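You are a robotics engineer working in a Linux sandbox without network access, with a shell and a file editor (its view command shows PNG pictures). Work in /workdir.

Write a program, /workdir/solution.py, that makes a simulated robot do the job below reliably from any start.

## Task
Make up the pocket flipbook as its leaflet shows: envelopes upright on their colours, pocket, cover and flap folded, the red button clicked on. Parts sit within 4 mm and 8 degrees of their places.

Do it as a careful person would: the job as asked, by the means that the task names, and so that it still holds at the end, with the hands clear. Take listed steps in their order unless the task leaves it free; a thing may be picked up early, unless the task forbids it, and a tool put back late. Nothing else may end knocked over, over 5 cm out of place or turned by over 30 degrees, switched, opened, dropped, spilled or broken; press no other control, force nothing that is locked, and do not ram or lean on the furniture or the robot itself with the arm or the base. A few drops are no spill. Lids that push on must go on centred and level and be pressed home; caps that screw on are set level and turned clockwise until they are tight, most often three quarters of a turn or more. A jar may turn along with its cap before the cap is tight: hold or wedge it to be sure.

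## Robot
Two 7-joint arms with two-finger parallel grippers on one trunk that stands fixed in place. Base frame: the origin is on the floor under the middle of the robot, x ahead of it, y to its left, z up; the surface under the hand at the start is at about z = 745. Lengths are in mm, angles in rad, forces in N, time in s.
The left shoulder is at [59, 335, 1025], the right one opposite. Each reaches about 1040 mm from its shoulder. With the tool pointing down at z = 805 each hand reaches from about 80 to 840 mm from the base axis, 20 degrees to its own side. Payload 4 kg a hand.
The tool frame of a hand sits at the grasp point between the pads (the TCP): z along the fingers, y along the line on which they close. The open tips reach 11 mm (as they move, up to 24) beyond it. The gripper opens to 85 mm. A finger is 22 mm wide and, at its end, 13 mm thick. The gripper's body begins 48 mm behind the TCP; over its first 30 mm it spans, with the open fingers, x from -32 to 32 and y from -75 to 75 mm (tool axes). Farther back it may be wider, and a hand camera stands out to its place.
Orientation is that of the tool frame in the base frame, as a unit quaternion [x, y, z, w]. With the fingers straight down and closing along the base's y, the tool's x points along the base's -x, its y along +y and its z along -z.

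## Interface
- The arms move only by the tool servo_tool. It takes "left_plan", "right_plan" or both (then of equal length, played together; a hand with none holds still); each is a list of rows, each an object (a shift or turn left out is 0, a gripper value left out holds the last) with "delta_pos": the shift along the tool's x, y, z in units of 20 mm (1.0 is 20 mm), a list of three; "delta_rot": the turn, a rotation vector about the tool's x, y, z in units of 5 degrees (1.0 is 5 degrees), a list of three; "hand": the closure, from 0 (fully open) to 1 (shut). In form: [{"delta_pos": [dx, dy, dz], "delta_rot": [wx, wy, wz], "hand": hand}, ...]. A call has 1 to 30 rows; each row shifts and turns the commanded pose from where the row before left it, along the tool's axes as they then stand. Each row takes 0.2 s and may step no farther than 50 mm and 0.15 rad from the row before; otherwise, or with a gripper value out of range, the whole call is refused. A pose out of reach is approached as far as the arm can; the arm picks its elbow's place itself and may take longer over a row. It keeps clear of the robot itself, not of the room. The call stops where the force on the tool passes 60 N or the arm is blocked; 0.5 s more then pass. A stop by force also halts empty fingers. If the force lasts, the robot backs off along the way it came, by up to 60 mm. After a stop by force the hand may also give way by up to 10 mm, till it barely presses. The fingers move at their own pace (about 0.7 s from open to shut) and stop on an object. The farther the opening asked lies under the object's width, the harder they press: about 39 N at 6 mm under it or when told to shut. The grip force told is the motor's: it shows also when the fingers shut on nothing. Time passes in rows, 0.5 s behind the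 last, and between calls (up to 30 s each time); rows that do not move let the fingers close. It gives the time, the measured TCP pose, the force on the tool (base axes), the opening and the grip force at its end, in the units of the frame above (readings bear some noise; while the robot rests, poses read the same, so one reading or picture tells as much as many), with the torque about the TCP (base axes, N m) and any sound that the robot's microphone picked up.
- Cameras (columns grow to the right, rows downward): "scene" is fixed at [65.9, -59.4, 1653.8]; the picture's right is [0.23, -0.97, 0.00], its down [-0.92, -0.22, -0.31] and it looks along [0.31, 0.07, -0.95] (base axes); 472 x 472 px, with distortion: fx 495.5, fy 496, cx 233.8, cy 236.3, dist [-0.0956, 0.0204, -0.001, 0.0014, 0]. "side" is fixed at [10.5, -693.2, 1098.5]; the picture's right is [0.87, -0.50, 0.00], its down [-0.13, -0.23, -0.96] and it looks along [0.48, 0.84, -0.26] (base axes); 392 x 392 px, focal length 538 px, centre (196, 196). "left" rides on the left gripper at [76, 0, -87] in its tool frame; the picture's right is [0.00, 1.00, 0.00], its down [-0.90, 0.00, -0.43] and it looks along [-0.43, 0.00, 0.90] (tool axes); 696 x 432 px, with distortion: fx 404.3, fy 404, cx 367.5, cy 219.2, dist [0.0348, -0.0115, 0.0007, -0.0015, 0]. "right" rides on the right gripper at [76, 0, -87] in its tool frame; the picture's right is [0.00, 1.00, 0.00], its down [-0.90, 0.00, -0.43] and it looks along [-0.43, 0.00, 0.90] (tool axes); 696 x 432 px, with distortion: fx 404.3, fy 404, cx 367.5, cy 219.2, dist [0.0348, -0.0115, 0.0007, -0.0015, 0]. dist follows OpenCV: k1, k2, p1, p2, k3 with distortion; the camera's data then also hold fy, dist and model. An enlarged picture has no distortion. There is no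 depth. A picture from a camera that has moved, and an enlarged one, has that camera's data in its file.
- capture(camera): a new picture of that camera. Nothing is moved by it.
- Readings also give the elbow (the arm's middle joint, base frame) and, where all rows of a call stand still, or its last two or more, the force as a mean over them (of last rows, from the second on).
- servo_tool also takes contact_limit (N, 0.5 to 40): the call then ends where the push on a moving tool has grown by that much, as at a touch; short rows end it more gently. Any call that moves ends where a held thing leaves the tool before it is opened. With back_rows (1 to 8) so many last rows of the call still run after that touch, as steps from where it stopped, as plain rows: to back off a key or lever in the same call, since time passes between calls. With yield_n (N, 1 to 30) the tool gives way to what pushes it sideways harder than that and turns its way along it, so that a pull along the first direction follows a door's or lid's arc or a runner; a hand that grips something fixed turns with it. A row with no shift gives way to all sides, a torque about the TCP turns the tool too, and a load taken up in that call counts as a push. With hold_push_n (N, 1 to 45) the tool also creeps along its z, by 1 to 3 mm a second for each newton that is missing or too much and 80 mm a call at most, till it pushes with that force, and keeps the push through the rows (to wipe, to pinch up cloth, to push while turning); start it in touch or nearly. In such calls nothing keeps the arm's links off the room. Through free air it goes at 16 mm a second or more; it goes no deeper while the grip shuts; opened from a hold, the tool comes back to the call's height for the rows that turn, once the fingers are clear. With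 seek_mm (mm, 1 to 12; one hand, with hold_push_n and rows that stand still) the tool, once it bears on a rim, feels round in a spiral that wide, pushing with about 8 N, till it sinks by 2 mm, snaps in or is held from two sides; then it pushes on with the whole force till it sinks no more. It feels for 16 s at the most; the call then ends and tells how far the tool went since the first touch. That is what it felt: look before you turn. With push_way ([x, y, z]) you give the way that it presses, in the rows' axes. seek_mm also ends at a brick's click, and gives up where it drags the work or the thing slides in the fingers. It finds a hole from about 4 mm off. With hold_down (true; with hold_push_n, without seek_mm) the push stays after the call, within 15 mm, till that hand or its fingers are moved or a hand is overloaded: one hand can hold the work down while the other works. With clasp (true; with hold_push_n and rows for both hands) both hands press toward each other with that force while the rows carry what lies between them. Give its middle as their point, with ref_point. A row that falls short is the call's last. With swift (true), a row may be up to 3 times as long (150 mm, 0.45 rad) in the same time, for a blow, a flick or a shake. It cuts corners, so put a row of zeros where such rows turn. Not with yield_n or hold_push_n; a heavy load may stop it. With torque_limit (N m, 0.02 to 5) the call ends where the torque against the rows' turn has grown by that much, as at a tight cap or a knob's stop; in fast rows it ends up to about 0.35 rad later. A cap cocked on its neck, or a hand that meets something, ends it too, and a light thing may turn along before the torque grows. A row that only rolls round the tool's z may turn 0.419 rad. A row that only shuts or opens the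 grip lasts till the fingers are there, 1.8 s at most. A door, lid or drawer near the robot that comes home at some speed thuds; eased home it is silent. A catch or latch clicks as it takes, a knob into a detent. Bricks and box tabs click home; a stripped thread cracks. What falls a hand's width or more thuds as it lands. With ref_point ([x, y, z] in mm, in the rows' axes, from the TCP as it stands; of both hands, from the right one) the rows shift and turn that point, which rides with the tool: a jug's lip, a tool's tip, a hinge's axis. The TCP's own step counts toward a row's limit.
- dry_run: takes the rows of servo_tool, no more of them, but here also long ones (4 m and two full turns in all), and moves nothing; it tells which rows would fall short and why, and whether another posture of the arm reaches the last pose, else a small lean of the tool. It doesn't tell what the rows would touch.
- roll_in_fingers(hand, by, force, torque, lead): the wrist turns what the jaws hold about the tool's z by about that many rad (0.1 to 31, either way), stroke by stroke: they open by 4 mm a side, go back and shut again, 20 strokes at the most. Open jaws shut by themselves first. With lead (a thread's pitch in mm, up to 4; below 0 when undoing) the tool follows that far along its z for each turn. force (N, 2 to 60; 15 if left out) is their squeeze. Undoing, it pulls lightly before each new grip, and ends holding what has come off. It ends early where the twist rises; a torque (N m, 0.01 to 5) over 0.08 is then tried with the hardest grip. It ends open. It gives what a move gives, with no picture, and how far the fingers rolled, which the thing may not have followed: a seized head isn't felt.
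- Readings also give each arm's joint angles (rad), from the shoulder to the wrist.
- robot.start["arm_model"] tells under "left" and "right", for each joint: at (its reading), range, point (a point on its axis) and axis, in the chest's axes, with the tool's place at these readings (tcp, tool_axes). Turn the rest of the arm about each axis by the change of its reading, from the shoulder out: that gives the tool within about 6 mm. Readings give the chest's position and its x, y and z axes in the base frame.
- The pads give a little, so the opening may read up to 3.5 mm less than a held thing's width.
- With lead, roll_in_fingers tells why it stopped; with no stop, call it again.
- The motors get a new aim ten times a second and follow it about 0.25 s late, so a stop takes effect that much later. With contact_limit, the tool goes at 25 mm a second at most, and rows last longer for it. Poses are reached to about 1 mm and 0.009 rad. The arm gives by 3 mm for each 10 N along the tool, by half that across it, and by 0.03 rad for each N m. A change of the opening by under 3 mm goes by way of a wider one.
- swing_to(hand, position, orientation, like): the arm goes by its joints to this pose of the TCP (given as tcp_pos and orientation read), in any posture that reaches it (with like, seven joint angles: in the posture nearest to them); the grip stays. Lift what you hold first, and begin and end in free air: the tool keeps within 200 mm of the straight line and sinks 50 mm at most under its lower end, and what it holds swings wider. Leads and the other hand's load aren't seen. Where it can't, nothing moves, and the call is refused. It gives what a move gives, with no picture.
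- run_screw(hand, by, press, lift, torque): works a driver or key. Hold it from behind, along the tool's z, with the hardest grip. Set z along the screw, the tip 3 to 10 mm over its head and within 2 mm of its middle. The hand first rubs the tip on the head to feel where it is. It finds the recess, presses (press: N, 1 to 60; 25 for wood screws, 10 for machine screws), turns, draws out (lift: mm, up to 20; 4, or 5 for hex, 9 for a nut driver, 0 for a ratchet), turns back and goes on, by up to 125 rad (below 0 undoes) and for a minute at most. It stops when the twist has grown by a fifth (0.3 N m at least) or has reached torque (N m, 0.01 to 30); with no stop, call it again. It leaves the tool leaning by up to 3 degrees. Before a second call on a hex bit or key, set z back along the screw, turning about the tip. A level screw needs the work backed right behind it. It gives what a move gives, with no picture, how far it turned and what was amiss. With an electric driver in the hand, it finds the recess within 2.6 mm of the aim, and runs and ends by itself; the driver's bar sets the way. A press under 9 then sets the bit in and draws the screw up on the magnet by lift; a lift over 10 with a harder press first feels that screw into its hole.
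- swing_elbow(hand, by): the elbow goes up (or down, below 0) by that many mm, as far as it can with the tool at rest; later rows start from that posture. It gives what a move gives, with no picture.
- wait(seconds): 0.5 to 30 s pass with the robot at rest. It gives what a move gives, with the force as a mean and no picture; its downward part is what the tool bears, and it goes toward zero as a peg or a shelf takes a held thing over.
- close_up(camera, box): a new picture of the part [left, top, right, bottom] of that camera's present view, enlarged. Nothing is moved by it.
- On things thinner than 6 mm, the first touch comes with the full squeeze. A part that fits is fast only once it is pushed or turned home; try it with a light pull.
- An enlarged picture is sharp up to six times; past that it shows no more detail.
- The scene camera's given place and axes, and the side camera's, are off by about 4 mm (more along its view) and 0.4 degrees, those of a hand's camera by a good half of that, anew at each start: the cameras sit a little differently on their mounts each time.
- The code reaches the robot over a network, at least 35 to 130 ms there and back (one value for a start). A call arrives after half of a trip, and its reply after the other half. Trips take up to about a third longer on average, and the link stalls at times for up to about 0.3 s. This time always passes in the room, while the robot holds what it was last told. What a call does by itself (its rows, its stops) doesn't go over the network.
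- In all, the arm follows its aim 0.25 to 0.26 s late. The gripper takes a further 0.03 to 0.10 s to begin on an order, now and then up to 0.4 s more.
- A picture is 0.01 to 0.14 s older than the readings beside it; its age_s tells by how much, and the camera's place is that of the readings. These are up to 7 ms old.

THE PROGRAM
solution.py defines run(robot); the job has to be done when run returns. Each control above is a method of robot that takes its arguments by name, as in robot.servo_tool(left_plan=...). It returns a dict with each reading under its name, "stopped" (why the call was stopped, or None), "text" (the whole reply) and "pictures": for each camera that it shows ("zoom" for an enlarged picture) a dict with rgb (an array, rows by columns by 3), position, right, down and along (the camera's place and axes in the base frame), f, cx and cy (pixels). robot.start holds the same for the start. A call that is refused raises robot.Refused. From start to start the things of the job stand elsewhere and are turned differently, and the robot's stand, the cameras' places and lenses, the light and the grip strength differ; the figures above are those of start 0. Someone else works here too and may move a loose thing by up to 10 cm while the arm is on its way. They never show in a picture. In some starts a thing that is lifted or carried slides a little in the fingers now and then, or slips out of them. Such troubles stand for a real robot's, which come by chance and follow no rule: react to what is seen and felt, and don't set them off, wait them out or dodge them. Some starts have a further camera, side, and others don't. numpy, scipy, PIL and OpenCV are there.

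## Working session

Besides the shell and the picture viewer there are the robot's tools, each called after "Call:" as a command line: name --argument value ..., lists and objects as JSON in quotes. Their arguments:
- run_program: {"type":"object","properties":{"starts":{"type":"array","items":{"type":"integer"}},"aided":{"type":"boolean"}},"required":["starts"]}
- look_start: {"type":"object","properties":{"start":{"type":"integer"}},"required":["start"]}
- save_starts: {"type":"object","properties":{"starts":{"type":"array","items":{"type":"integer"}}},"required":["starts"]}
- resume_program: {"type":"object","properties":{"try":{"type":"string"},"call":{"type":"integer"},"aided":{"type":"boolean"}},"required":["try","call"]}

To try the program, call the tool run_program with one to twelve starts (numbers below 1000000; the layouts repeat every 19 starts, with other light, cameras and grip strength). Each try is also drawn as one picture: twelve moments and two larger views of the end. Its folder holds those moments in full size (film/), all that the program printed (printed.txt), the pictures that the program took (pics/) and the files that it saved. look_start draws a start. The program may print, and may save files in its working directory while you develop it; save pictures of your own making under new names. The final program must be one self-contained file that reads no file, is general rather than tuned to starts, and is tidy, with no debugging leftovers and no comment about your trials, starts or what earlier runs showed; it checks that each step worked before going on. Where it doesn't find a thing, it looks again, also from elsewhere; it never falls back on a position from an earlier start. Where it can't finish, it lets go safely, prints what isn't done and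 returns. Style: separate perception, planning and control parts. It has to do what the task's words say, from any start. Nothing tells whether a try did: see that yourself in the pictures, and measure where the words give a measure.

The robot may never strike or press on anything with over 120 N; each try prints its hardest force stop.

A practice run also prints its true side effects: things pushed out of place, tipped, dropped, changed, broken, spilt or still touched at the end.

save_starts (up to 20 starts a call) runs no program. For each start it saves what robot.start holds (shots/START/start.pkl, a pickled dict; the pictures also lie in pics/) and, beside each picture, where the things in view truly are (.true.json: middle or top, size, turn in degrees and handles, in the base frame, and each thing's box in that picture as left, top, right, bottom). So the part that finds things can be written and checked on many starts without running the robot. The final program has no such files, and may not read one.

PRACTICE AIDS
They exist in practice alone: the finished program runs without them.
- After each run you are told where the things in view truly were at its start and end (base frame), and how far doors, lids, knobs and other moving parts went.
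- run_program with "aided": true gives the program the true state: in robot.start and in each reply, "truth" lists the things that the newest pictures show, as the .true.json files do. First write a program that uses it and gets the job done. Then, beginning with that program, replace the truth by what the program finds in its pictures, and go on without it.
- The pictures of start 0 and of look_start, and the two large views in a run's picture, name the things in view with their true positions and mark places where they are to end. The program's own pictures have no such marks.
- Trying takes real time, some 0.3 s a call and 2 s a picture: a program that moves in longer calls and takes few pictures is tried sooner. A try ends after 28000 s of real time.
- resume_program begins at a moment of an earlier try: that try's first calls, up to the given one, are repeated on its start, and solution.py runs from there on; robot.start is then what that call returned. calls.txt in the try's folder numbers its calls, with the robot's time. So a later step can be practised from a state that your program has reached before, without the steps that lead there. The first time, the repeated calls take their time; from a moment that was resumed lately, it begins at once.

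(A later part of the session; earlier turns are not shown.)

```bash
cd /workdir; cat src/d_plan.py src/f_find.py
```

```text
def fork(point, axes, width, fold):
    """The pose of open fingers whose outer one, seen from the book, has its inner tip at a point."""
    return point - axes @ [0, np.sign(axes[:, 1] @ fold.out) * width / 2, tip_reach(width)], axes


def behind(fold, axes, strip_angle, angle, reach, side):
    """The pose in which the shut fingers touch a panel's outside."""
    tips = np.array([[x, y, z] for x in (-9, 9) for y, z in ((-5, 24), (5, 24), (-12.5, 17.5), (12.5, 17.5))])
    depth = ((tips @ axes.T - lowest_tip(axes)) @ fold.along(angle + 90)).max()
    return pressing(fold.point(strip_angle, angle, reach, side, -0.5 - depth), axes)


def pinching(strip_angle, angle):
    """The pose in which the fingers pinch the raised cover."""
    return tips_at(COVER.point(strip_angle, angle, 50, COVER_SIDE, 1.6), tool(0, 90 - angle, 180))


def over_button(point, azimuth, lean):
    """The pose that holds the button with its foot at a point; the wrist and its camera lean toward the azimuth."""
    return tips_at(np.asarray(point, float) + 4.8 * UP, tool(azimuth + 90, lean, azimuth))


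def over_envelope(pitch, roll):
    """The pose that grips an envelope across its width, in its frame, with the tips just under it."""
    return tips_at([0, 0, -1.2 + 0.07 * abs(pitch)], tool(roll, pitch, 90), ENVELOPE[0])


def looking_at(point, azimuth, height=135.0):
    """An upright pose above a point, with the camera toward an azimuth."""
    return np.array([*point[:2], TABLE + height]), tool(azimuth + 90)


def parked(model):
    return looking_at([330, 430 * model.outward], 180, 275)


def calibration_poses(outward, turned):
    """Poses over the book, in its frame: the camera on the hand's own side, upright and leaning, and then in front."""
    side = 90 + 95 * outward + turned
    return [(np.array([-30, 0, 135]), tool(side + 90)), backed(tips_at([-30, 0, 0], tool(side + 90, 22, side)), 80),
            (np.array([-30, 0, 135]), tool(5 * outward + turned))]


def flap_axes(azimuth):
    """The right hand's axes as it lays the flap down and holds it, leaning far out of the button's way."""
    return tool(azimuth + 112, 40, azimuth)


# The hands' axes, places and ways at the book, in its frame. A panel's state is (strip's angle, panel's angle).
POCKET_SIDE, COVER_SIDE, SWEEP_SIDE, FLAP_SIDE, FLAP_HOLD_SIDE = 33.0, 30.0, 36.0, -22.0, -37.0
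POCKET_AXES, SWEEP_AXES = tool(75, 32, 0), tool(-8, 32, 160)
BOOK_HOLD = pressing([-4, 35, 4], tool(0, 25, 180))

POCKET_START = pressing([POCKET_SIDE, -119.5, 2.5], tool(75, 12, 0))
POCKET_STAND, POCKET_SWEEP = (
    [pressing(POCKET.point(strip, angle, reach, side) - 13.5 * V, tool(75, lean, 0)) for angle, reach, side, lean in way]
    for strip, way in ((10, ((90, 18, 33, 12), (90, 2, 33, 12))),
                       (90, ((105, 12, 32, 14), (120, 22, 30, 22), (135, 30, 28, 30), (150, 37, 28, 32),
                             (166, 44, 28, 32)))))
POCKET_HOLD = pressing([28, -31, 5], POCKET_AXES)
POCKET_TIP_HOLD = pressing([50, -40, 4], POCKET_AXES)
POCKET_LEAVE = [pressing(point, POCKET_AXES) for point in ([56, -42, 6], [66, -42, 16], [72, -35, 18], [72, 20, 18])]
FLAP_HOLD = pressing([72, 20, 1], POCKET_AXES)

COVER_CREASE = fork(np.array([-141, COVER_SIDE, 0]), tool(0, 8, 180), 64, COVER)
COVER_RETURN, COVER_RAISE = (
    [fork(COVER.point(0, angle, reach, COVER_SIDE), tool(0, 25, 180), 50, COVER) for angle, reach in way]
    for way in (((55, 102), (30, 100), (6, 92)), ((10, 72), (25, 66), (40, 62), (52, 58))))
COVER_FORK = COVER_RETURN[-1]
COVER_RAISE.append(pinching(10, 86))
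SPINE_BEND = [pinching(*state) for state in ((30, 94), (55, 99), (80, 100), (98, 100), (52, 98))]
COVER_ROUND, COVER_SWEEP, COVER_LAND = (
    [behind(COVER, SWEEP_AXES, *state, SWEEP_SIDE) for state in way] for way in (
        ((50, 80, 103), (50, 55, 100), (50, 52, 66), (50, 70, 54), (55, 90, 52)),
        ((62, 105, 52), (66, 115, 50), (72, 125, 48), (78, 135, 45), (84, 145, 41), (88, 152, 39), (92, 158, 37),
         (94, 162, 37)),
        ((95, 167, 37), (95, 175, 37), (95, 187, 37))))
COVER_HOLD = pressing([-6, SWEEP_SIDE, 10], SWEEP_AXES)

PIN_LOOKS = [tips_at([u, v, 80], tool(roll, 20, 0)) for u, v, roll in ((65, -12, 75), (60, -35, 50), (80, -12, 75))]
FLAP_CREASE = fork(np.array([95.5, FLAP_SIDE, 0]), tool(0, 8, 0), 24, FLAP)
FLAP_FORK, *FLAP_RAISE = (
    fork(np.asarray(point, float), tool(0, 25, 0), 36, FLAP) for point in
    [[96, FLAP_SIDE, 8], [90, FLAP_SIDE, 6]] + [FLAP.point(*state, FLAP_SIDE) for state in (
        (0, 14, 24), (4, 32, 18), (10, 48, 13), (25, 68, 12), (45, 88, 12), (65, 108, 13), (85, 125, 14),
        (98, 140, 14.5))])
FLAP_AZIMUTHS = (-90, -105, -120)

ENVELOPE_OPENING, BUTTON_OPENING, BUTTON_LEAN = 74.0, 29.0, 17.0
PROBES = [np.zeros(3)] + [radius * heading(angle + 12 * radius) for radius in (2.2, 4) for angle in range(0, 360, 60)]


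def flap_sweep(azimuth):
    return [pressing(point, flap_axes(azimuth)) for point in ([80, FLAP_HOLD_SIDE, 22], [21, FLAP_HOLD_SIDE, 13])]


def flap_landing(azimuth):
    return [behind(FLAP, flap_axes(azimuth), *state, FLAP_HOLD_SIDE) for state in (
        (50, 80, 14), (62, 100, 15), (75, 120, 16), (86, 140, 18), (93, 152, 20), (95, 160, 21), (94, 170, 21),
        (92, 185, 21))]


def button_press(azimuth):
    """The left hand's pose with the button home, while the right one holds the flap leaning toward the azimuth."""
    return over_button([*PIN[:2], BUTTON_SEAT], azimuth + 195, BUTTON_LEAN)


def stations(azimuth):
    """The runs of poses that the folding takes, as (hand, opening, poses)."""
    return [("left", 0, [BOOK_HOLD, COVER_HOLD]), ("left", 64, [COVER_CREASE]), ("left", 50, [COVER_FORK]),
            ("right", 0, [POCKET_START, POCKET_HOLD, FLAP_HOLD]), ("right", 30, [FLAP_CREASE, FLAP_FORK]),
            ("right", 0, flap_sweep(azimuth)), ("left", 18, [button_press(azimuth)])]


def thinned(points, gap):
    return points[np.unique(np.round(points / gap), axis=0, return_index=True)[1]]


@lru_cache(None)
def working_space(azimuth):
    """Points of the space that the hands take up during the folding, in the book's frame."""
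    points = np.vstack([skin(pose, width) for _, width, poses in stations(azimuth) for pose in poses])
    low = points[:, 2] < 30
    return np.vstack([thinned(points[low], 3), thinned(points[~low & (points[:, 2] < LEAFLET_HEIGHT)], 14)])


def open_book_blocks(book):
    """The open book as blocks: (frame of the middle, half width, half depth, height)."""
    return [(book.moved(-46, 0), 89, 60, 10), (book.moved(65, 0), 23, 45, 14), (book.moved(27, -80), 11, 19, 13),
            (book.moved(0, -69), 39, 9, 6), (book.moved(*PIN[:2]), 5, 5, PIN[2])]


def closed_book_blocks(book):
    return [(book, 45, 62, PIN[2])]


def button_blocks(button):
    return [(button, BUTTON_RADIUS, BUTTON_RADIUS, BUTTON_HEIGHT)]


def envelope_blocks(envelopes):
    return [(Frame(*envelope.origin[:2], envelope.yaw), ENVELOPE[0] / 2, ENVELOPE[1] / 2, envelope.height + ENVELOPE_THICK)
            for envelope in envelopes]


def block_gap(points, blocks):
    gaps = [np.linalg.norm(np.maximum(beyond, 0), axis=1) + np.minimum(beyond.max(1), 0)
            for frame, *size in blocks for beyond in [np.abs(frame.local(points)) - size]]
    return min((gap.min() for gap in gaps), default=np.inf)


def footprint(blocks):
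    return np.vstack([frame.at(edges(corners(2 * width, 2 * depth))[0][::3]) for frame, width, depth, _ in blocks])


def shortfall(gap, wanted):
    return max(0.0, wanted - gap)


class Room:
    """What stands round the book: the rests, the leaflet, and a kit of tall parts left of the left rest."""

    def __init__(self):
        self.leaflet, self.rests, self.kit, self.table = None, [], [], None

    def furnish(self, book, envelopes, button):
        leaflet = self.leaflet
        self.rests = [(Frame(*e.origin[:2], e.yaw), 26, 40, REST_TOP) for e in envelopes if e.height == REST_TOP]
        known = [footprint(open_book_blocks(book) + button_blocks(button) + self.rests)]
        left = [frame.origin for frame, *_ in self.rests if book.local(frame.origin)[0] < -40]
        if left:
            self.kit = [(Frame(*np.mean(left, 0)[:2], (leaflet or book).yaw).moved(-260, 50), 200, 220, 120)]
        if leaflet:
            known.append(leaflet.at([[-LEAFLET_WIDTH / 2, 0, 0], [LEAFLET_WIDTH / 2, 0, 0]]))
        self.table = ConvexHull(np.vstack(known)[:, :2]).equations

    def gap(self, points, more=()):
        gap = block_gap(points, [*self.rests, *more])
        if self.leaflet:
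            u, v, z = self.leaflet.local(points).T
            cos, sin, _ = heading(LEAFLET_LEAN)
            beyond = [np.abs(u) - LEAFLET_WIDTH / 2, z * sin - v * cos, z - LEAFLET_HEIGHT, v - 200]
            gap = min(gap, np.max(beyond, 0).min() - LEAFLET_DOUBT)
        return gap

    def overhang(self, points):
        """How far points lie outside the part of the table that is known from the things on it."""
        return max(0.0, (np.atleast_2d(points)[:, :2] @ self.table[:, :2].T + self.table[:, 2]).max())


class Planner:
    """Chooses places, grips and routes."""

    def __init__(self, models, room):
        self.models, self.room = models, room
        self.balked = []

    def book_cost(self, book, azimuth):
        strain = sum(self.models[hand].strain([book.pose(pose) for pose in poses])
                     for hand, _, poses in stations(azimuth))
        return (strain + 2 * shortfall(self.room.gap(book.at(working_space(azimuth))), 7)
                + 2 * shortfall(self.room.gap(footprint(open_book_blocks(book)) + 6 * UP), 3)
                + 0.5 * self.room.overhang(book.at([[-145, 30, 0], [100, -22, 0], [-43, -60, 0], [43, -60, 0]])))

    def book_place(self, book):
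        """Where near its place the book leaves both hands room and reach, and the flap hand's lean for it."""
        def cost(move):
            u, v, yaw, azimuth = move
            if np.hypot(u, v) > 38 or abs(yaw) > 22 or azimuth not in FLAP_AZIMUTHS:
                return np.inf
            return (self.book_cost(book.moved(u, v, yaw), azimuth) + 0.02 * np.hypot(u, v) + 0.06 * abs(yaw)
                    - 0.02 * azimuth)

        cost = lru_cache(None)(cost)
        best = (0, 0, 0, FLAP_AZIMUTHS[1])
        for size in (12, 6, 3):
            steps = [np.array([size * u, size * v, 0, 0]) for u in (-1, 0, 1) for v in (-1, 0, 1)]
            steps += [sign * np.array(step) for sign in (1, -1) for step in ([0, 0, size // 3 * 2, 0], [0, 0, 0, 15])]
            while (better := min((tuple(best + step) for step in steps), key=cost)) != best \
                    and cost(better) < cost(best):
                best = better
        stay = min(((0, 0, 0, azimuth) for azimuth in FLAP_AZIMUTHS), key=cost)
        if cost(stay) < cost(best) + 2:
            best = stay
        return book.moved(*best[:3]), int(best[3])

    def slide_grip(self, book, goal):
        """The hand, and its pose in the book's frame, that can drag the book to a goal."""
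        def cost(choice):
            hand, grip = choice
            poses = [frame.pose(grip) for frame in (book, goal)]
            return (self.models[hand].strain([raised(poses[0], 80), *poses])
                    + sum(shortfall(self.room.gap(skin(pose, FULL_OPEN)[::5]), 10) for pose in poses))

        return min(product(HANDS, [tips_at([-5, 0, CARD_TOP], tool(roll), FULL_OPEN) for roll in (-90, 90)]), key=cost)

    def envelope_grip(self, envelope, target):
        """The hand, and its pose in the envelope's frame, that reach both the envelope and its place."""
        def cost(choice):
            hand, pitch, roll = choice
            model, grip = self.models[hand], over_envelope(pitch, roll)
            pick = envelope.pose(grip)
            return (model.strain([raised(pick, 75), pick, target.pose(grip)]) + (roll != 0) * 3
                    + abs(pitch) * (0.3 if envelope.height == REST_TOP else 2) - 0.004 * model.outward * pick[0][1]
                    + shortfall(self.room.gap(skin(pick, 74)[::5] + 15 * UP), 3))

        hand, pitch, roll = min(product(self.models, (0, 7, -7, -14), (0, 180)), key=cost)
        return hand, over_envelope(pitch, roll)

    def look(self, point, hands, side, other=None):
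        """A hand and a pose from which it sees a point well, rather with the camera toward an azimuth than not."""
        def cost(choice):
            hand, azimuth, lean = choice
            pose = view_pose(azimuth, lean)
            crowd = shortfall(other.query(skin(pose, 60)[::5])[0].min(), 25) if other else 0
            model = self.models[hand]
            return (model.strain([pose]) + 0.02 * abs(wrap(azimuth - side)) + 0.2 * lean + 2 * crowd
                    + 2 * shortfall(self.room.gap(skin(pose, 60)[::5]), 20) - 0.004 * model.outward * point[1])

        def view_pose(azimuth, lean):
            return backed(tips_at([*point[:2], TABLE], tool(azimuth + 90, lean, azimuth)), 125)

        hand, azimuth, lean = min(product(hands, range(45, 316, 45), (0, 20)), key=cost)
        return hand, view_pose(azimuth, lean)

    def button_grip(self, hands, places, lean, blocks, other=None, then=None):
        """(cost, hand, azimuth) of the best grip on the button at each of `places` in turn."""
        def cost(hand, azimuth):
            poses = [over_button(place.origin, azimuth, lean) for place in places]
            points = np.vstack([skin(pose, BUTTON_OPENING) for pose in poses])
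            total = self.models[hand].strain(poses + [then] if then else poses)
            total -= 0.003 * self.models[hand].outward * places[0].origin[1] * (len(hands) - 1)
            total += 2 * shortfall(self.room.gap(points, blocks + self.room.kit), 5)
            total += 6 * sum(np.linalg.norm(position - poses[0][0]) < 20 and angle_between(axes, poses[0][1]) < 0.5
                             for position, axes in self.balked)
            if other:
                total += 2 * shortfall(other.query(points[::3], distance_upper_bound=30)[0].min(), 20)
            return total + 0.3 * angle_between(poses[0][1], then[1] if then else tool(270))

        return min((cost(hand, azimuth), hand, azimuth) for hand in hands for azimuth in range(0, 360, 15))

    def button_place(self, button, book, goal, azimuth):
        """Where the button is out of the folding's way and in the left hand's reach at the end; None if it is so now."""
        right = self.models["right"]
        sweep = [goal.pose(pose) for pose in flap_sweep(azimuth)]
        posture = right.posture(*sweep[-1], right.best_swivel(sweep)[0])
        holder = cKDTree(skin(sweep[-1], 0) if posture is None else right.body(posture, 0))
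        hands, press = goal.at(working_space(azimuth)), goal.pose(button_press(azimuth))

        def crowding(place, margin):
            point = place.at([[0, 0, 5]])
            return 2 * (shortfall(block_gap(hands, button_blocks(place)), 8)
                        + shortfall(self.room.gap(point, open_book_blocks(book) + open_book_blocks(goal)), margin))

        def reach(place):
            return self.button_grip(["left"], [place], BUTTON_LEAN, closed_book_blocks(goal), holder, press)[0]

        best, best_cost = None, crowding(button, 13) + reach(button) - 3 + shortfall(60, goal.local(button.origin)[0])
        spots = [goal.moved(u, v) for u in range(-190, -9, 15) for v in (85, 100, 115, -85, -100, -115)]
        for place in sorted(spots, key=lambda spot: np.linalg.norm(spot.origin - goal.at([-80, 90, 0]))):
            cost = crowding(place, 22) + 2 * self.room.overhang(place.origin)
            if best_cost > 1 and cost < best_cost and (cost := cost + reach(place)) < best_cost:
                best, best_cost = Frame(*place.origin[:2], 0), cost
        return best

    def swivels(self, hand, joints, poses, other):
        """The few swivels of the elbow that suit a run of poses best, coming from these joint angles."""
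        model, costs = self.models[hand], {}
        for swivel in range(-20, 81, 10):
            ease = model.ease_along(poses, swivel)
            if ease > -0.2:
                postures = [model.posture(*pose, swivel) for pose in poses]
                forearm = np.vstack([model.forearm(posture) for posture in postures])
                gap = min(self.room.gap(forearm, self.room.kit), other.query(forearm, distance_upper_bound=40)[0].min())
                costs[swivel] = (60 * shortfall(ease, 0.4) + shortfall(gap, 30) + 0.04 * abs(swivel - 30)
                                 + 2 * np.abs(postures[0] - joints).max())
        return sorted(costs, key=costs.get)[:3]

    def routes(self, hand, joints, width, poses, other):
        """Ways through the air to the first of the poses, as lists of (pose, posture), the safest first."""
        model = self.models[hand]

        def clearances(postures):
            points = np.vstack([model.body(posture, width)[::4] for posture in postures])
            return np.array([self.room.gap(points), block_gap(points, self.room.kit), points[:, 2].min() - TABLE - PIN[2],
                             other.query(points, distance_upper_bound=30)[0].min()])

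        off, tight = model.refined(joints, backed(model.forward(joints)[:2], 80)), []
        for swivel in self.swivels(hand, joints, poses, other):
            goal, over, park = (model.reaching(pose, swivel) for pose in (poses[0], raised(poses[0], 90), parked(model)))
            aside = [np.r_[park[:4], wrist[4:]] for wrist in (joints, goal)]
            ends = clearances([joints, goal])
            for via in ([], [over], [off], [off, over], [off, *aside, over], [*aside, over], aside):
                if all(model.ease(posture) > -0.2 for posture in via):
                    way = [(model.forward(posture)[:2], posture) for posture in via] + [(poses[0], goal)]
                    gaps = clearances(np.vstack([np.linspace(a, b, int(np.abs(b - a).max() / 0.15) + 3)
                                                 for a, b in zip([joints, *via], [*via, goal])]))
                    lack = np.max(np.minimum(ends - 2, 15) - gaps)
                    if lack <= 0:
                        yield way
                    elif np.all(gaps > np.minimum(ends - 6, 0)):
                        tight.append((lack, way))
        yield from (way for _, way in sorted(tight, key=lambda item: item[0]))


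# ======================================================================== the job's steps

class Finder:
    """Moves the cameras to find the things, and keeps where each was last seen."""

    def __init__(self, robot, body, room):
        self.body, self.room, self.eyes = body, room, Eyes(robot, body.arms)
        self.book, self.cover_angle, self.things = None, 5.0, {}

    def overviews(self, hands):
        """Views of the whole table: the scene camera's, then those of the free hands from high up."""
        arms = [self.body.arms[hand] for hand in hands]
        for arm in arms:
            self.body.park(arm)
        yield self.eyes.view("scene")
        for arm in arms:
            for x in (320, 480):
                self.body.travel(arm, [looking_at([x, 190 * arm.model.outward], 180, 315)], FULL_OPEN)
                yield self.eyes.view(arm.name)
            self.body.park(arm)

    def search_book(self, bare=False):
        for view in self.overviews(self.body.arms):
            book = spot_book(view, [450, 0], 400, bare)
            if book:
                self.room.leaflet = spot_leaflet(view, book) or self.room.leaflet
                return book
        raise Failed("the book was not found")

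    def guesses(self, name, hands):
        """Where a thing may be: where it was, then wherever something like it shows; no place more than twice."""
        tried = [self.things[name]] if self.things[name] else []
        yield from list(tried)
        for view in self.overviews(hands):
            for _ in range(2):
                refuted = [place for place in tried if sum(place.offset(other)[0] < 30 for other in tried) > 1]
                if thing := spot(name, view, self.book.origin, 400, self.room.leaflet, refuted):
                    tried.append(thing)
                    yield thing

    def calibrate(self, arm):
        """Find how a hand's camera sits, by looking at the book with the hand turned and leaning."""
        for turned in (0, 30, -30):
            views = []
            for pose in calibration_poses(arm.model.outward, turned):
                with suppress(Failed):
                    self.body.travel(arm, [self.book.pose(pose)], FULL_OPEN)
                    views.append(self.eyes.view(arm.name))
            rough = len(views) > 1 and spot_book(views[-1], self.book.origin, 250)
            found = rough and measure_camera(views, rough)
            if found:
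                self.book, self.eyes.corrections[arm.name] = found
                return self.body.park(arm)
            self.book = rough or self.search_book()
        raise Failed(f"the {arm.name} camera does not show the book clearly")

    def survey(self):
        """Calibrate the cameras on the book, and find all the things."""
        self.book = self.search_book(bare=True)
        for arm in self.body.arms.values():
            self.calibrate(arm)
        view = self.eyes.view("scene")
        rough = spot_book(view, self.book.origin, 180, bare=True)
        if rough and rough.offset(self.book)[0] < 25:
            self.eyes.corrections["scene"][:3] = self.book.origin - rough.origin
            view.position += self.book.origin - rough.origin
        self.room.leaflet = spot_leaflet(view, self.book) or self.room.leaflet
        for name in LABELS:
            self.things[name] = spot(name, view, self.book.origin, 400, self.room.leaflet)
        for name in LABELS:
            self.find(name)
        self.room.furnish(self.book, [self.things[colour] for colour in COLOURS], self.things["button"])

    def see_book(self, view):
        """Measure the open book in a view; True if it shows."""
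        found = measure_book(view, self.book, self.cover_angle)
        if found:
            self.book, self.cover_angle = found
        return bool(found)

    def see(self, name, view):
        """Measure an envelope or the button in a view, where it was or else near by; True if it shows."""
        def measure(guess):
            if name == "button":
                return measure_button(view, Frame(*guess.origin[:2], 0))
            return measure_envelope(view, name, guess, self.book)

        found = measure(self.things[name])
        if not found and (rough := spot(name, view, self.things[name].origin, 180, self.room.leaflet)):
            found = measure(rough)
        self.things[name] = found or self.things[name]
        return bool(found)

    def still_there(self, name, view):
        """Whether a view from close by shows the thing where it was measured."""
        thing = self.things[name]
        if name == "button":
            found = measure_button(view, thing)
            return bool(found) and found.offset(thing)[0] < 4
        found = find_snowflake(view, name, thing.at(SNOWFLAKE), 8)
        return found is not None and np.linalg.norm(found - thing.at(SNOWFLAKE)) < 4

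    def view_of(self, point, hands, attempt=0):
        """A view from above a point, by the hand that gets there best; from another side at each attempt."""
        holder = self.body.beside(self.body.arms[hands[0]]) if len(hands) == 1 else None
        hand, pose = self.body.planner.look(point, hands, (180, 225, 135, 270, 90)[attempt % 5], holder)
        self.body.travel(self.body.make_way(hand, hands), [pose], FULL_OPEN)
        return self.eyes.view(hand)

    def views_of_book(self, hands):
        return (self.view_of(self.book.at([-30, 0, 0]), hands, attempt) for attempt in range(3))

    def find_book(self):
        if not any(map(self.see_book, self.views_of_book(HANDS))):
            self.book = self.search_book()
            if not any(map(self.see_book, self.views_of_book(HANDS))):
                raise Failed("the book does not show clearly")

    def find(self, name, hands=HANDS):
        for attempt, guess in enumerate(self.guesses(name, hands)):
            self.things[name] = guess
            if self.see(name, self.view_of(guess.origin, hands, attempt)):
                return
        raise Failed(f"the {LABELS[name]} was not found")
```

```bash
cd /workdir; cat src/f_job.py; cat wrap.py
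```

```text
class Job:
    """The leaflet's steps."""

    def __init__(self, robot):
        self.room = Room()
        self.body = Body(robot, self.room)
        self.finder = Finder(robot, self.body, self.room)
        self.eyes, self.planner = self.finder.eyes, self.body.planner
        self.left, self.right = self.body.arms.values()
        self.goal, self.flap_azimuth, self.carrier, self.taken_at = None, None, None, None

    @property
    def book(self):
        return self.finder.book

    def steps(self):
        return [("finding the parts", self.finder.survey), ("making room", self.make_room),
                *[("the " + LABELS[colour], partial(self.put_envelope, colour)) for colour in COLOURS],
                ("the pocket", self.fold_pocket), ("the cover", self.fold_cover), ("the flap", self.fold_flap),
                ("the button", self.put_button), ("the last check", self.inspect)]

    def let_go(self):
        """Put back what is carried, and take both hands away."""
        if self.carrier:
            with suppress(Failed):
                self.body.approach(self.carrier, self.taken_at, None)
            self.carrier.touch(-100 * UP, 2, 4)
            self.release(self.carrier.width + 10)
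        for arm in (self.left, self.right):
            self.body.rise(arm, 70)
        for arm in (self.left, self.right):
            self.body.park(arm)

    # ---------------------------------------------------------------- taking things

    def reach_for(self, name, plan, hands=HANDS):
        """Bring a hand over a thing and see it from there. plan(thing) gives (hand, grip, opening, later poses)."""
        for _ in range(6):
            guess = self.finder.things[name]
            hand, grip, opening, later = plan(guess)
            arm = self.body.make_way(hand, hands)
            self.body.travel(arm, [backed(grip, 75), grip, *later], opening)
            if not self.finder.see(name, self.eyes.view(hand)):
                self.finder.find(name, hands)
                continue
            thing = self.finder.things[name]
            distance, turned = guess.offset(thing)
            if distance < 12 and turned < 15 and thing.height == guess.height:
                return arm, thing.pose((guess.local(grip[0]), guess.rot.T @ grip[1]))
        raise Failed(f"the hand did not get over the {LABELS[name]}")

    def take(self, name, arm, grip):
        """Come down to a grip, close the fingers and lift; True if they then hold the thing."""
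        width = GRIPPED[name]
        arm.go(backed(grip, 20), step=25)
        if not self.finder.still_there(name, self.eyes.view(arm.name)):
            return False
        if arm.go(grip, step=5, contact_limit=3):
            self.planner.balked.append(grip)
            return False
        arm.settle(grip)
        arm.grip(0 if name == "button" else width - 4)
        if arm.holds(width) and not arm.shift(22 * UP, step=8) and arm.holds(width):
            self.carrier, self.taken_at = arm, grip
            return True
        arm.grip(width + 12)
        return False

    def still_carried(self, name):
        """Whether the thing is still between the fingers; if not, it is expected under the hand."""
        if not self.carrier.holds(GRIPPED[name]):
            self.finder.things[name] = Frame(*self.carrier.pos[:2], self.book.yaw)
            self.carrier = None
        return bool(self.carrier)

    def release(self, opening):
        self.carrier.grip(opening)
        self.body.rise(self.carrier)
        self.carrier = None

    # ---------------------------------------------------------------- making room

    def make_room(self, insist=False):
        """Put the book and the button where both hands can get at them. A hemmed-in button waits, unless it can't."""
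        if not self.goal or self.goal.offset(self.book)[0] > 20:
            self.goal, self.flap_azimuth = self.planner.book_place(self.book)
        goal, azimuth = self.goal, self.flap_azimuth
        for _ in range(6):
            place = self.planner.button_place(self.finder.things["button"], self.book, goal, azimuth)
            if place and (insist or self.staging_grip(self.finder.things["button"], place)[0] < 10):
                self.move_button(place)
            elif (not place and np.any(np.array(goal.offset(self.book)) > (3, 2))
                  and self.planner.book_cost(self.book, azimuth) > self.planner.book_cost(goal, azimuth) + 2):
                self.slide_book(goal)
                self.finder.find_book()
            else:
                return

    def staging_grip(self, button, place):
        waiting = [thing for thing in self.finder.things.values() if thing.height == REST_TOP]
        return self.planner.button_grip(HANDS, [button, place], 0,
                                        open_book_blocks(self.book) + envelope_blocks(waiting))

    def move_button(self, place):
        def plan(button):
            _, hand, azimuth = self.staging_grip(button, place)
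            grip, goal = (over_button(frame.origin, azimuth, 0) for frame in (button, place))
            return hand, grip, BUTTON_OPENING, [goal]

        arm, grip = self.reach_for("button", plan)
        if self.take("button", arm, grip):
            goal = place.origin + grip[0] - self.finder.things["button"].origin, grip[1]
            arm.follow([raised(grip, 28), raised(goal, 28), raised(goal, 6)], step=20)
            if self.still_carried("button"):
                arm.touch(-14 * UP, 2)
                self.release(BUTTON_OPENING)
                self.finder.things["button"] = place
        self.finder.find("button")

    def slide_book(self, goal):
        """Drag the book along the table with two fingertips on its back."""
        book = self.book
        hand, grip = self.planner.slide_grip(book, goal)
        arm = self.body.make_way(hand)
        self.body.approach(arm, book.pose(grip), FULL_OPEN, [goal.pose(grip)], above=22)
        self.finder.see_book(self.eyes.view(hand))
        if book.offset(self.book)[0] < 5 and arm.touch(-28 * UP, 2):
            drag = goal.at(grip[0]) - book.at(grip[0])
            arm.press(6, along=[drag + 1.5 * drag / max(1, np.linalg.norm(drag))], turned=wrap(goal.yaw - book.yaw))
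            self.finder.book = goal
        self.body.rise(arm)

    # ---------------------------------------------------------------- the envelopes

    def slot(self, colour):
        u, v, z = slot(colour, self.finder.cover_angle)
        return self.book.moved(u, v, 0, z)

    def put_envelope(self, colour):
        def plan(envelope):
            hand, grip = self.planner.envelope_grip(envelope, self.slot(colour))
            return hand, envelope.pose(grip), ENVELOPE_OPENING, [self.slot(colour).pose(grip)]

        for _ in range(5):
            arm, grip = self.reach_for(colour, plan)
            envelope = self.finder.things[colour]
            if self.take(colour, arm, grip) \
                    and self.lay_envelope(arm, colour, (envelope.local(grip[0]), envelope.rot.T @ grip[1])) \
                    and self.press_envelope(arm, colour):
                return
        raise Failed(f"the {LABELS[colour]} did not come to lie on its colour")

    def lay_envelope(self, arm, colour, grip):
        """Carry an envelope, held by a pose in its frame, to its colour and let it down; True if that was done."""
        def in_hand(points):
            return arm.pos + (points - grip[0]) @ grip[1] @ arm.rot.T

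        lookout = self.book.moved(-45, 31 * np.sign(grip[1][1, 0]), 0, 35).pose(grip)
        for pose in (lookout, raised(lookout, 50)):
            arm.go(pose, step=25)
            if not self.still_carried(colour):
                return False
            view = self.eyes.view(arm.name)
            view.hide(in_hand(box_points((-31, 31), (-25, 25), (0, 3), 4)), 4)
            if self.finder.see_book(view):
                break
        position, axes = self.slot(colour).pose(grip)
        arm.follow([(position + 32 * UP, axes), (position + 13 * UP, axes)], step=20)
        snowflake = find_snowflake(self.eyes.view(arm.name), colour, in_hand(SNOWFLAKE), 14)
        if not self.still_carried(colour):
            return False
        slid = np.zeros(3) if snowflake is None else snowflake - in_hand(SNOWFLAKE)
        arm.settle((position - slid + 8 * UP, axes), step=10)
        arm.touch(-15 * UP, 2)
        self.release(ENVELOPE[0] + 7)
        self.finder.things[colour] = self.slot(colour)
        return True

    def envelope_offset(self, colour, view):
        """How far the snowflake lies from where it belongs."""
        wanted = self.slot(colour).at(SNOWFLAKE)
        snowflake = find_snowflake(view, colour, wanted, 12)
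        return np.inf if snowflake is None else np.linalg.norm(snowflake - wanted)

    def press_envelope(self, arm, colour):
        view = self.eyes.view(arm.name)
        self.finder.see_book(view)
        if self.envelope_offset(colour, view) > 3.2:
            return False
        arm.grip(0)
        arm.go(tips_at(self.slot(colour).at([0, 0, 10]), arm.aim_rot), step=15)
        arm.touch(-16 * UP, 3)
        arm.press(9)
        self.body.rise(arm)
        return True

    # ---------------------------------------------------------------- the folds

    def way(self, poses):
        return [self.book.pose(pose) for pose in poses]

    def fold_pocket(self):
        """The left hand holds the book; the right one folds the pocket and keeps it down."""
        for _ in range(3):
            self.finder.find("button")
            self.finder.find_book()
            self.make_room(insist=True)
            self.body.approach(self.body.make_way("left"), self.book.pose(BOOK_HOLD), 0, above=12)
            if self.envelope_offset("cream", self.eyes.view("left")) < 6:
                self.left.hold(22, 20)
                self.sweep_pocket()
                self.left.shift(10 * UP, step=2)
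                for view in self.finder.views_of_book(["left"]):
                    if self.finder.see_book(view) and shows_pocket_folded(view, self.book):
                        return
            self.let_go()
        raise Failed("the pocket did not fold over")

    def sweep_pocket(self):
        """Lift the pocket's edge with the side of a fingertip, and push the pocket over."""
        book, right = self.book, self.right
        self.body.approach(right, book.pose(POCKET_START), 0, self.way([POCKET_HOLD, FLAP_HOLD]))
        right.settle(book.pose(POCKET_START), step=4)
        if right.touch(16 * book.v, 2, 1):
            right.press(2.5, book.v, POCKET.arc(20, 50, 3) @ book.rot.T, lead=2)
        right.follow(self.way(POCKET_STAND), step=5)
        self.square_gusset()
        right.follow(self.way(POCKET_SWEEP), step=5)
        right.hold(22)

    def square_gusset(self):
        """Bear on the foot of the upright pocket and draw it up, so that it bends on both of its scores."""
        right, inward = self.right, self.book.v
        right.touch(-6 * UP, 1.5, 1)
        right.press(7, inward, lead=7)
        start = right.pos
        for lift in (2, 2, 1, 0.5, 0.5):
            if (right.pos - start) @ inward < POCKET.strip - 1.5:
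                right.press(7, inward, [lift * UP], step=1, lead=0)

    def crease(self, arm, fold, pose, opening, angles, later):
        """Slide a fingertip along the table to a panel's edge and lift the edge, so that the panel stays raised."""
        book = self.book
        self.body.approach(arm, book.pose(pose), opening, self.way(later))
        arm.touch(-14 * UP, 1.5)
        inward = -book.rot @ fold.out
        arm.press(1.5, along=[(10 + 0.14 * fold.point(0, angles[0], fold.length, 0)[2]) * inward], step=2, lead=0)
        arm.press(2.5, inward, fold.arc(*angles, 8) @ book.rot.T, step=fold.length / 14, lead=1)

    def seat(self, arm, fold, force, height):
        """Press a panel on the pin and rub it inward, then back; True once the fingertips have sunk to a height."""
        inward = -self.book.rot @ fold.out
        arm.press(force)
        start = arm.pos
        for goal in (1.5, 3, 4.5, 6, -2, -4):
            if arm.tip[2] > TABLE + height:
                arm.press(force, along=[1.2 * (goal - (arm.pos - start) @ inward) * inward], step=0.4, lead=1)
        return arm.tip[2] < TABLE + height

    def land(self, arm, fold, way, force, height):
        """Lay a raised panel down with the shut fingers, and seat it on the pin; True if that was done."""
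        for _ in range(2):
            arm.follow(way, step=2.5, contact_limit=3)
            arm.aim_rot = way[-1][1]
            if self.seat(arm, fold, force, height):
                return True
            arm.follow(way[-3::-1], step=3)
        return False

    def fold_cover(self):
        """The left hand stands the cover and its spine up, lays the cover on the pin and keeps it down."""
        left, right = self.left, self.right
        self.pinch_cover()
        left.follow(self.way(SPINE_BEND), step=3)
        right.shift(12 * UP, step=3)
        right.go(self.book.pose(raised(POCKET_TIP_HOLD, 8)), step=4)
        right.hold(14)
        left.grip(40)
        left.go(backed((left.aim, left.aim_rot), 46), step=10)
        left.follow(self.way(COVER_ROUND), step=12, width=0)
        left.trim()
        left.follow(self.way(COVER_SWEEP), step=5, contact_limit=2.5)
        right.shift(5 * UP, step=2)
        right.follow(self.way(POCKET_LEAVE), step=4)
        right.hold(14, 24)
        if not self.land(left, COVER, self.way(COVER_LAND), 8, 11.5):
            raise Failed("the cover's hole did not go on the stud")
        left.press(12, stay=True)

    def pinch_cover(self):
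        """Get a finger under the cover, raise it, and take it between the fingers."""
        left = self.left
        for _ in range(3):
            if self.finder.cover_angle < 15:
                self.crease(left, COVER, COVER_CREASE, 64, (self.finder.cover_angle, 74), [COVER_FORK, COVER_HOLD])
                left.shift(10 * self.book.rot @ COVER.along(70), step=4)
            else:
                self.body.approach(left, self.book.pose(COVER_RETURN[0]), 50, self.way([COVER_FORK, COVER_HOLD]))
            left.follow(self.way(COVER_RETURN), step=15, width=50)
            left.trim()
            left.follow(self.way(COVER_RAISE), step=5, contact_limit=5)
            left.trim()
            left.grip(0)
            if left.width > 3:
                return
            self.body.rise(left, 100)
            any(map(self.finder.see_book, self.finder.views_of_book(["left"])))
        raise Failed("the cover did not come between the fingers")

    def fold_flap(self):
        """The right hand stands the flap and its wing up, lays the flap on the pin and keeps it down."""
        right, sweep = self.right, flap_sweep(self.flap_azimuth)
        for _ in range(3):
            right.shift(10 * UP, step=3)
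            self.follow_pin()
            self.raise_flap()
            self.body.approach(right, self.book.pose(sweep[0]), 0, self.way(sweep[1:]))
            right.settle(self.book.pose(sweep[0]), step=10)
            if self.land(right, FLAP, self.way(flap_landing(self.flap_azimuth)), 6, 15.5) \
                    and shows_book_shut(self.eyes.view("left"), self.book):
                right.press(8, stay=True)
                self.left.shift(12 * UP, step=3)
                return
        raise Failed("the flap's hole did not go on the stud")

    def raise_flap(self):
        right = self.right
        self.crease(right, FLAP, FLAP_CREASE, 24, (8, 70), [FLAP_FORK])
        right.follow(self.way([raised(FLAP_FORK, 22), FLAP_FORK]), step=15, width=36)
        right.trim()
        right.follow(self.way(FLAP_RAISE), step=2.5, contact_limit=6)
        right.go(backed((right.aim, right.aim_rot), 45), step=8)

    def follow_pin(self):
        """Look at the pin, and take the book to have shifted with it."""
        near = self.book.at(PIN)
        for pose in self.way(PIN_LOOKS):
            self.body.travel(self.right, [pose], 50)
            pin = find_pin(self.eyes.view("right", near), near, 10)
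            if pin is not None:
                self.finder.book = Frame(*(self.book.origin + pin - near)[:2], self.book.yaw)
                return
        raise Failed("the stud does not show")

    # ---------------------------------------------------------------- the button

    def put_button(self):
        left = self.left
        press = self.book.pose(button_press(self.flap_azimuth))

        def plan(button):
            _, hand, azimuth = self.planner.button_grip(["left"], [button], BUTTON_LEAN, closed_book_blocks(self.book),
                                                        self.body.beside(left), press)
            return hand, over_button(button.origin, azimuth, BUTTON_LEAN), BUTTON_OPENING, [press]

        for _ in range(5):
            _, grip = self.reach_for("button", plan, ["left"])
            foot = grip[1].T @ (self.finder.things["button"].origin - grip[0])
            if self.take("button", left, grip) and self.click_button(press, foot * [1, 0, 1]):
                self.release(BUTTON_OPENING)
                return
        raise Failed("the button did not click on")

    def click_button(self, press, foot):
        """Carry the button, whose foot is at a point of the tool's axes, to the pin and press it on."""
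        left, axes = self.left, press[1]
        self.body.travel(left, [raised(press, 45), press])
        for height in (25, 32, 20):
            left.settle(raised(press, height), step=10)
            if not self.still_carried("button"):
                return False
            near, position = self.book.at(PIN), left.pos + left.rot @ foot
            view = self.eyes.view("left", near + 8 * UP, 35)
            view.free[:] = 1
            pin = find_pin(view, near, 10)
            button = measure_button(view, Frame(*position[:2], 0, position[2] - TABLE), held=True)
            if pin is not None and button:
                foot = left.rot.T @ (button.origin - left.pos)
                return self.feel_for_pin((np.r_[pin[:2], TABLE + PIN[2] + 3] - axes @ foot, axes), foot)
        raise Failed("the stud and the button do not show")

    def feel_for_pin(self, start, foot):
        """Let the button down at one spot after another round a pose, and press where it sinks; True at the click."""
        left = self.left
        left.clicked = False
        for offset in PROBES:
            left.settle((start[0] + offset, start[1]), within=0.3, step=5)
            left.touch(-14 * UP, 2.5, 1)
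            if left.clicked or (left.pos + left.rot @ foot)[2] - TABLE < PIN[2] - 2.5:
                left.press(10, lead=5)
                if left.clicked:
                    return True
            left.go((np.r_[left.aim[:2], start[0][2]], start[1]), step=3)
            if not self.still_carried("button"):
                return False
        raise Failed("the button did not find the stud")

    def inspect(self):
        """With the hands off, see that the book stays shut and the button on its pin."""
        self.let_go()
        seat = self.book.moved(*PIN[:2], 0, BUTTON_SEAT)
        for view in self.finder.views_of_book(HANDS):
            button = measure_button(view, seat)
            if button and button.offset(seat)[0] < 10 and shows_book_shut(view, self.book):
                return self.let_go()
        raise Failed("the book does not show shut and buttoned")


def run(robot):
    job = Job(robot)
    steps = job.steps()
    for done, (_, step) in enumerate(steps):
        try:
            step()
        except (Failed, robot.Refused) as error:
            print(f"Stopped, as {error}. Not done: {', '.join(name for name, _ in steps[done:])}.")
            with suppress(Failed, robot.Refused):
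                job.let_go()
            return
    print("The flipbook is made up.")


# ---- development wrapper
import pickle, time, base64, traceback
from PIL import Image
np.set_printoptions(precision=1, suppress=True, linewidth=170)
class Tap:
    def __init__(s, robot, n): s.r = robot; s.start = robot.start; s.Refused = robot.Refused; s.n = n; s.truth = []
    def __getattr__(s, name):
        f = getattr(s.r, name)
        def call(**kw):
            s.n += 1
            try: o = f(**kw)
            except s.Refused as e: s.n -= 1; print('  refused', name, str(e)[:60]); raise
            s.truth = o.get('truth', s.truth)
            if name in ('servo_tool', 'swing_to'):
                t = [e for e in o['text'].split('chest axes')[-1].split('\n')[1:] if 'changed by as much' not in e and e.strip()]
                if t or (o['stopped'] and 'changed by as much' not in o['stopped']): print('  >>', s.n, name, (o['stopped'] or '')[:150], [e[:150] for e in t])
            return o
        return call
J = None
import builtins
LOG = None
def print(*a, **k):
    global LOG
    LOG = LOG or open('log.txt', 'w'); builtins.print(*a, file=LOG, flush=True)
    if str(a[0]).startswith(('FAILED', 'ALL DONE')): builtins.print(*a)
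def caller(k=2):
    import sys
    f = sys._getframe(k); names = []
    while f and len(names) < 2:
        if f.f_code.co_name not in ('call', 'go', 'shift', 'follow', '<lambda>', 'w'): names.append(f.f_code.co_name)
        f = f.f_back
    return '<'.join(names)
_wrap = Eyes.wrap
def wrap_save(self, camera, picture):
    v = _wrap(self, camera, picture); name = f'v{self.robot.n:03d}_{camera}'
    Image.fromarray(picture['rgb']).save(name + '.png')
    d = {k: x for k, x in picture.items() if k != 'rgb'}
    d.update(truth=self.robot.truth, mount=v.mount, corr=self.corrections[camera].copy(), book=J.book and (*J.book.origin[:2], J.book.yaw),
             hands=[((a.pos, a.rot), a.width) for a in self.arms.values()] if camera in self.arms else [])
    pickle.dump(d, open(name + '.pkl', 'wb')); return v
Eyes.wrap = wrap_save
CAMS = {}
def info(tag, c=(-10, -5, 25), r=100):
    T = []
    for cam in ('side', 'scene'):
        if cam not in CAMS: continue
        v = CAMS[cam]; p = J.book.at(c); px = v.project(p); h = r * v.scale(p)
        b = np.clip([px - h, px + h], 0, v.size).astype(int)
        if np.any(b[1] - b[0] < 20): continue
        o = J.body.robot.close_up(camera=cam, box=b.ravel().tolist()); T += o.get('truth', [])
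        Image.fromarray(o['pictures']['zoom']['rgb']).save(f'i{J.body.robot.n:03d}_{tag}_{cam}.png')
    global INFO; INFO = T
    d = {t['name'].split()[-1]: t['now'] for t in T if 'now' in t}
    bk = [(J.book.local(t['centre'])[:2], round(t['yaw'] - J.book.yaw, 1), t['tilt']) for t in T if t['name'] == 'scored flipbook']
    print('   #', tag, ' '.join(f'{k[0]}{d[k]:.0f}' for k in ('gusset', 'pocket', 'spine', 'cover', 'wing', 'flap') if k in d), *(bk[0] if bk else ()), flush=True)
def log(cls, name, show):
    f = getattr(cls, name)
    def w(self, *a, **k):
        r = f(self, *a, **k); show(self, r, a, k); return r
    setattr(cls, name, w)
def at(a): return J.book.local(tips_at([0, 0, 0], a.rot, a.width)[0] * -1 + a.pos if a.width > 3 else a.tip)
def arm_line(tag):
    def show(a, r, args, k):
        print(f' {a.robot.n} {caller(3)} {a.name[0]} {tag}', '' if r is None else r, at(a), 'F', np.round(a.force @ J.book.rot), f'w{a.width:.1f}/{a.squeeze:.0f}')
        if caller(3).split('<')[0] in WATCH or caller(3).split('<')[-1] in WATCH: info(tag)
    return show
for n in ('touch', 'press', 'grip'): log(Arm, n, lambda a, r, args, k, n=n: J.book and arm_line(n)(a, r, args, k))
log(Arm, 'follow', lambda a, r, args, k: len(args[0]) > 1 and arm_line('follow')(a, r, args, k))
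def fm(F): return F and f'({F.origin[0]:.1f},{F.origin[1]:.1f},{F.yaw:.1f},h{F.height:.0f})'
def err(F, key):
    t = [t for t in J.body.robot.truth if key(t['name'])]
    if not t or not F: return ''
    t = min(t, key=lambda t: np.linalg.norm(t['centre'] - F.origin)); return f"err {F.local(t['centre'])[:2]} {wrap(t['yaw'] - F.yaw):.1f}"
log(Finder, 'see', lambda s, r, a, k: print(f' {s.body.robot.n} see', a[0], r, fm(s.things[a[0]]), err(s.things[a[0]], lambda n: ('button' if a[0] == 'button' else 'hook') in n)))
log(Finder, 'still_there', lambda s, r, a, k: r or print(f' {s.body.robot.n} NOT still there', a[0]))
log(Job, 'take', lambda s, r, a, k: r or print(f' {s.body.robot.n} TAKE FAILED', a[0], len(s.planner.balked), at(a[1]), a[1].force))
log(Job, 'envelope_offset', lambda s, r, a, k: print(f' offset {r:.1f}'))
for n in ('shows_pocket_folded', 'shows_book_shut'):
    globals()[n] = (lambda f, n: lambda *a: (r := f(*a), print('  ', n, r))[0])(globals()[n], n)
log(Finder, 'see_book', lambda s, r, a, k: print(f' {s.body.robot.n} book', r, fm(s.book), f'{s.cover_angle:.1f}', err(s.book, lambda n: n == 'scored flipbook')))
log(Finder, 'survey', lambda s, r, a, k: print(' corr', *s.eyes.corrections.values(), 'book', fm(s.book), 'leaflet', fm(s.room.leaflet)))
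log(Planner, 'book_place', lambda s, r, a, k: print(' book_place', a[0].local(r[0].origin)[:2], round(wrap(r[0].yaw - a[0].yaw)), r[1], f'{s.book_cost(*r):.1f}'))
log(Planner, 'button_place', lambda s, r, a, k: print(' button_place', a[2].local(a[0].origin)[:2], r and a[2].local(r.origin)[:2]))
for n in ('find_pin', 'find_snowflake', 'measure_button'):
    def mk(f, n):
        def w(*a, **k):
            r = f(*a, **k)
            if n == 'find_pin' or k.get('held'): print('  ', n, r is not None and J.book.local(getattr(r, 'origin', r)), [(t['name'][-6:], J.book.local(t['centre'])) for t in J.body.robot.truth if t['name'] in ('scored flipbook', 'closure button')])
            elif n == 'find_snowflake' and a[3] > 3: print('   snowflake', r is not None and (r - a[2]) @ J.book.rot)
            return r
        return w
    globals()[n] = mk(globals()[n], n)
def state():
    f = J.finder; fr = lambda F: F and (*map(float, F.origin[:2]), F.yaw, F.height); bl = lambda B: [(fr(b[0]), *b[1:]) for b in B]
    return dict(book=fr(f.book), angle=f.cover_angle, things={k: fr(v) for k, v in f.things.items()}, corr=f.eyes.corrections, leaflet=fr(J.room.leaflet),
                rests=bl(J.room.rests), kit=bl(J.room.kit), table=J.room.table, az=J.flap_azimuth, goal=fr(J.goal), aims={h: (a.aim, a.aim_rot) for h, a in J.body.arms.items()},
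                start={k: v for k, v in J.body.robot.start.items() if k in ('arm_model', 'chest position')}, rd={k: v for k, v in J.left.readings.items() if k.startswith(('left_', 'right_'))},
                cams=PICS, n=J.body.robot.n)
def run(robot):
    global J, PICS
    S = pickle.loads(base64.b64decode(STATE)) if STATE else None
    if S:
        for k, v in {**S['start'], **S['rd']}.items(): robot.start.setdefault(k, v)
    tap = Tap(robot, S['n'] if S else 0); J = Job(tap)
    PICS = S['cams'] if S else {c: {**p, 'rgb': p['rgb'].shape} for c, p in robot.start['pictures'].items() if c in ('side', 'scene')}
    for c, p in PICS.items(): CAMS[c] = View({**p, 'rgb': np.zeros(p['rgb'])}, np.eye(3), np.zeros(5))
    if S:
        fr = lambda t: t and Frame(*t); f = J.finder; bl = lambda B: [(fr(b[0]), *b[1:]) for b in B]
        f.book, f.cover_angle, f.things = fr(S['book']), S['angle'], {k: fr(v) for k, v in S['things'].items()}; f.eyes.corrections.update({k: v[:5] for k, v in S['corr'].items()})
        J.room.leaflet, J.room.rests, J.room.kit, J.room.table, J.flap_azimuth = fr(S['leaflet']), bl(S['rests']), bl(S['kit']), S['table'], S['az']
        J.goal = fr(S['goal'])
        for h, a in J.body.arms.items(): a.aim, a.aim_rot = S['aims'][h]
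    log(Arm, 'settle', lambda a, r, args, k: caller(3).startswith('feel_for_pin') and k.get('within') and (info('probe', (19, 0, 20), 40), print('   true button-pin', [J.book.local(t['centre'])[:2] - J.book.local(b['centre'])[:2] - [19, 0] for t in INFO if 'button' in t['name'] for b in INFO if b['name'] == 'scored flipbook'][:1])))
    if 'experiment' in globals(): return experiment(J)
    for k, (name, step) in enumerate(J.steps()):
        if k < FIRST: continue
        if k > LAST: break
        pickle.dump(state(), open(f'state{k}.pkl', 'wb')); print(f'== {k} {name} @call {tap.n} t={J.left.readings["t"]:.0f}', flush=True)
        try: step()
        except (Failed, robot.Refused) as e:
            print('FAILED', name, e); J.book and info('failed')
            with suppress(Failed, robot.Refused): J.let_go()
            return
        if k >= 6: info(f'done{k}')
    print('ALL DONE', tap.n, J.left.readings['t'])
```

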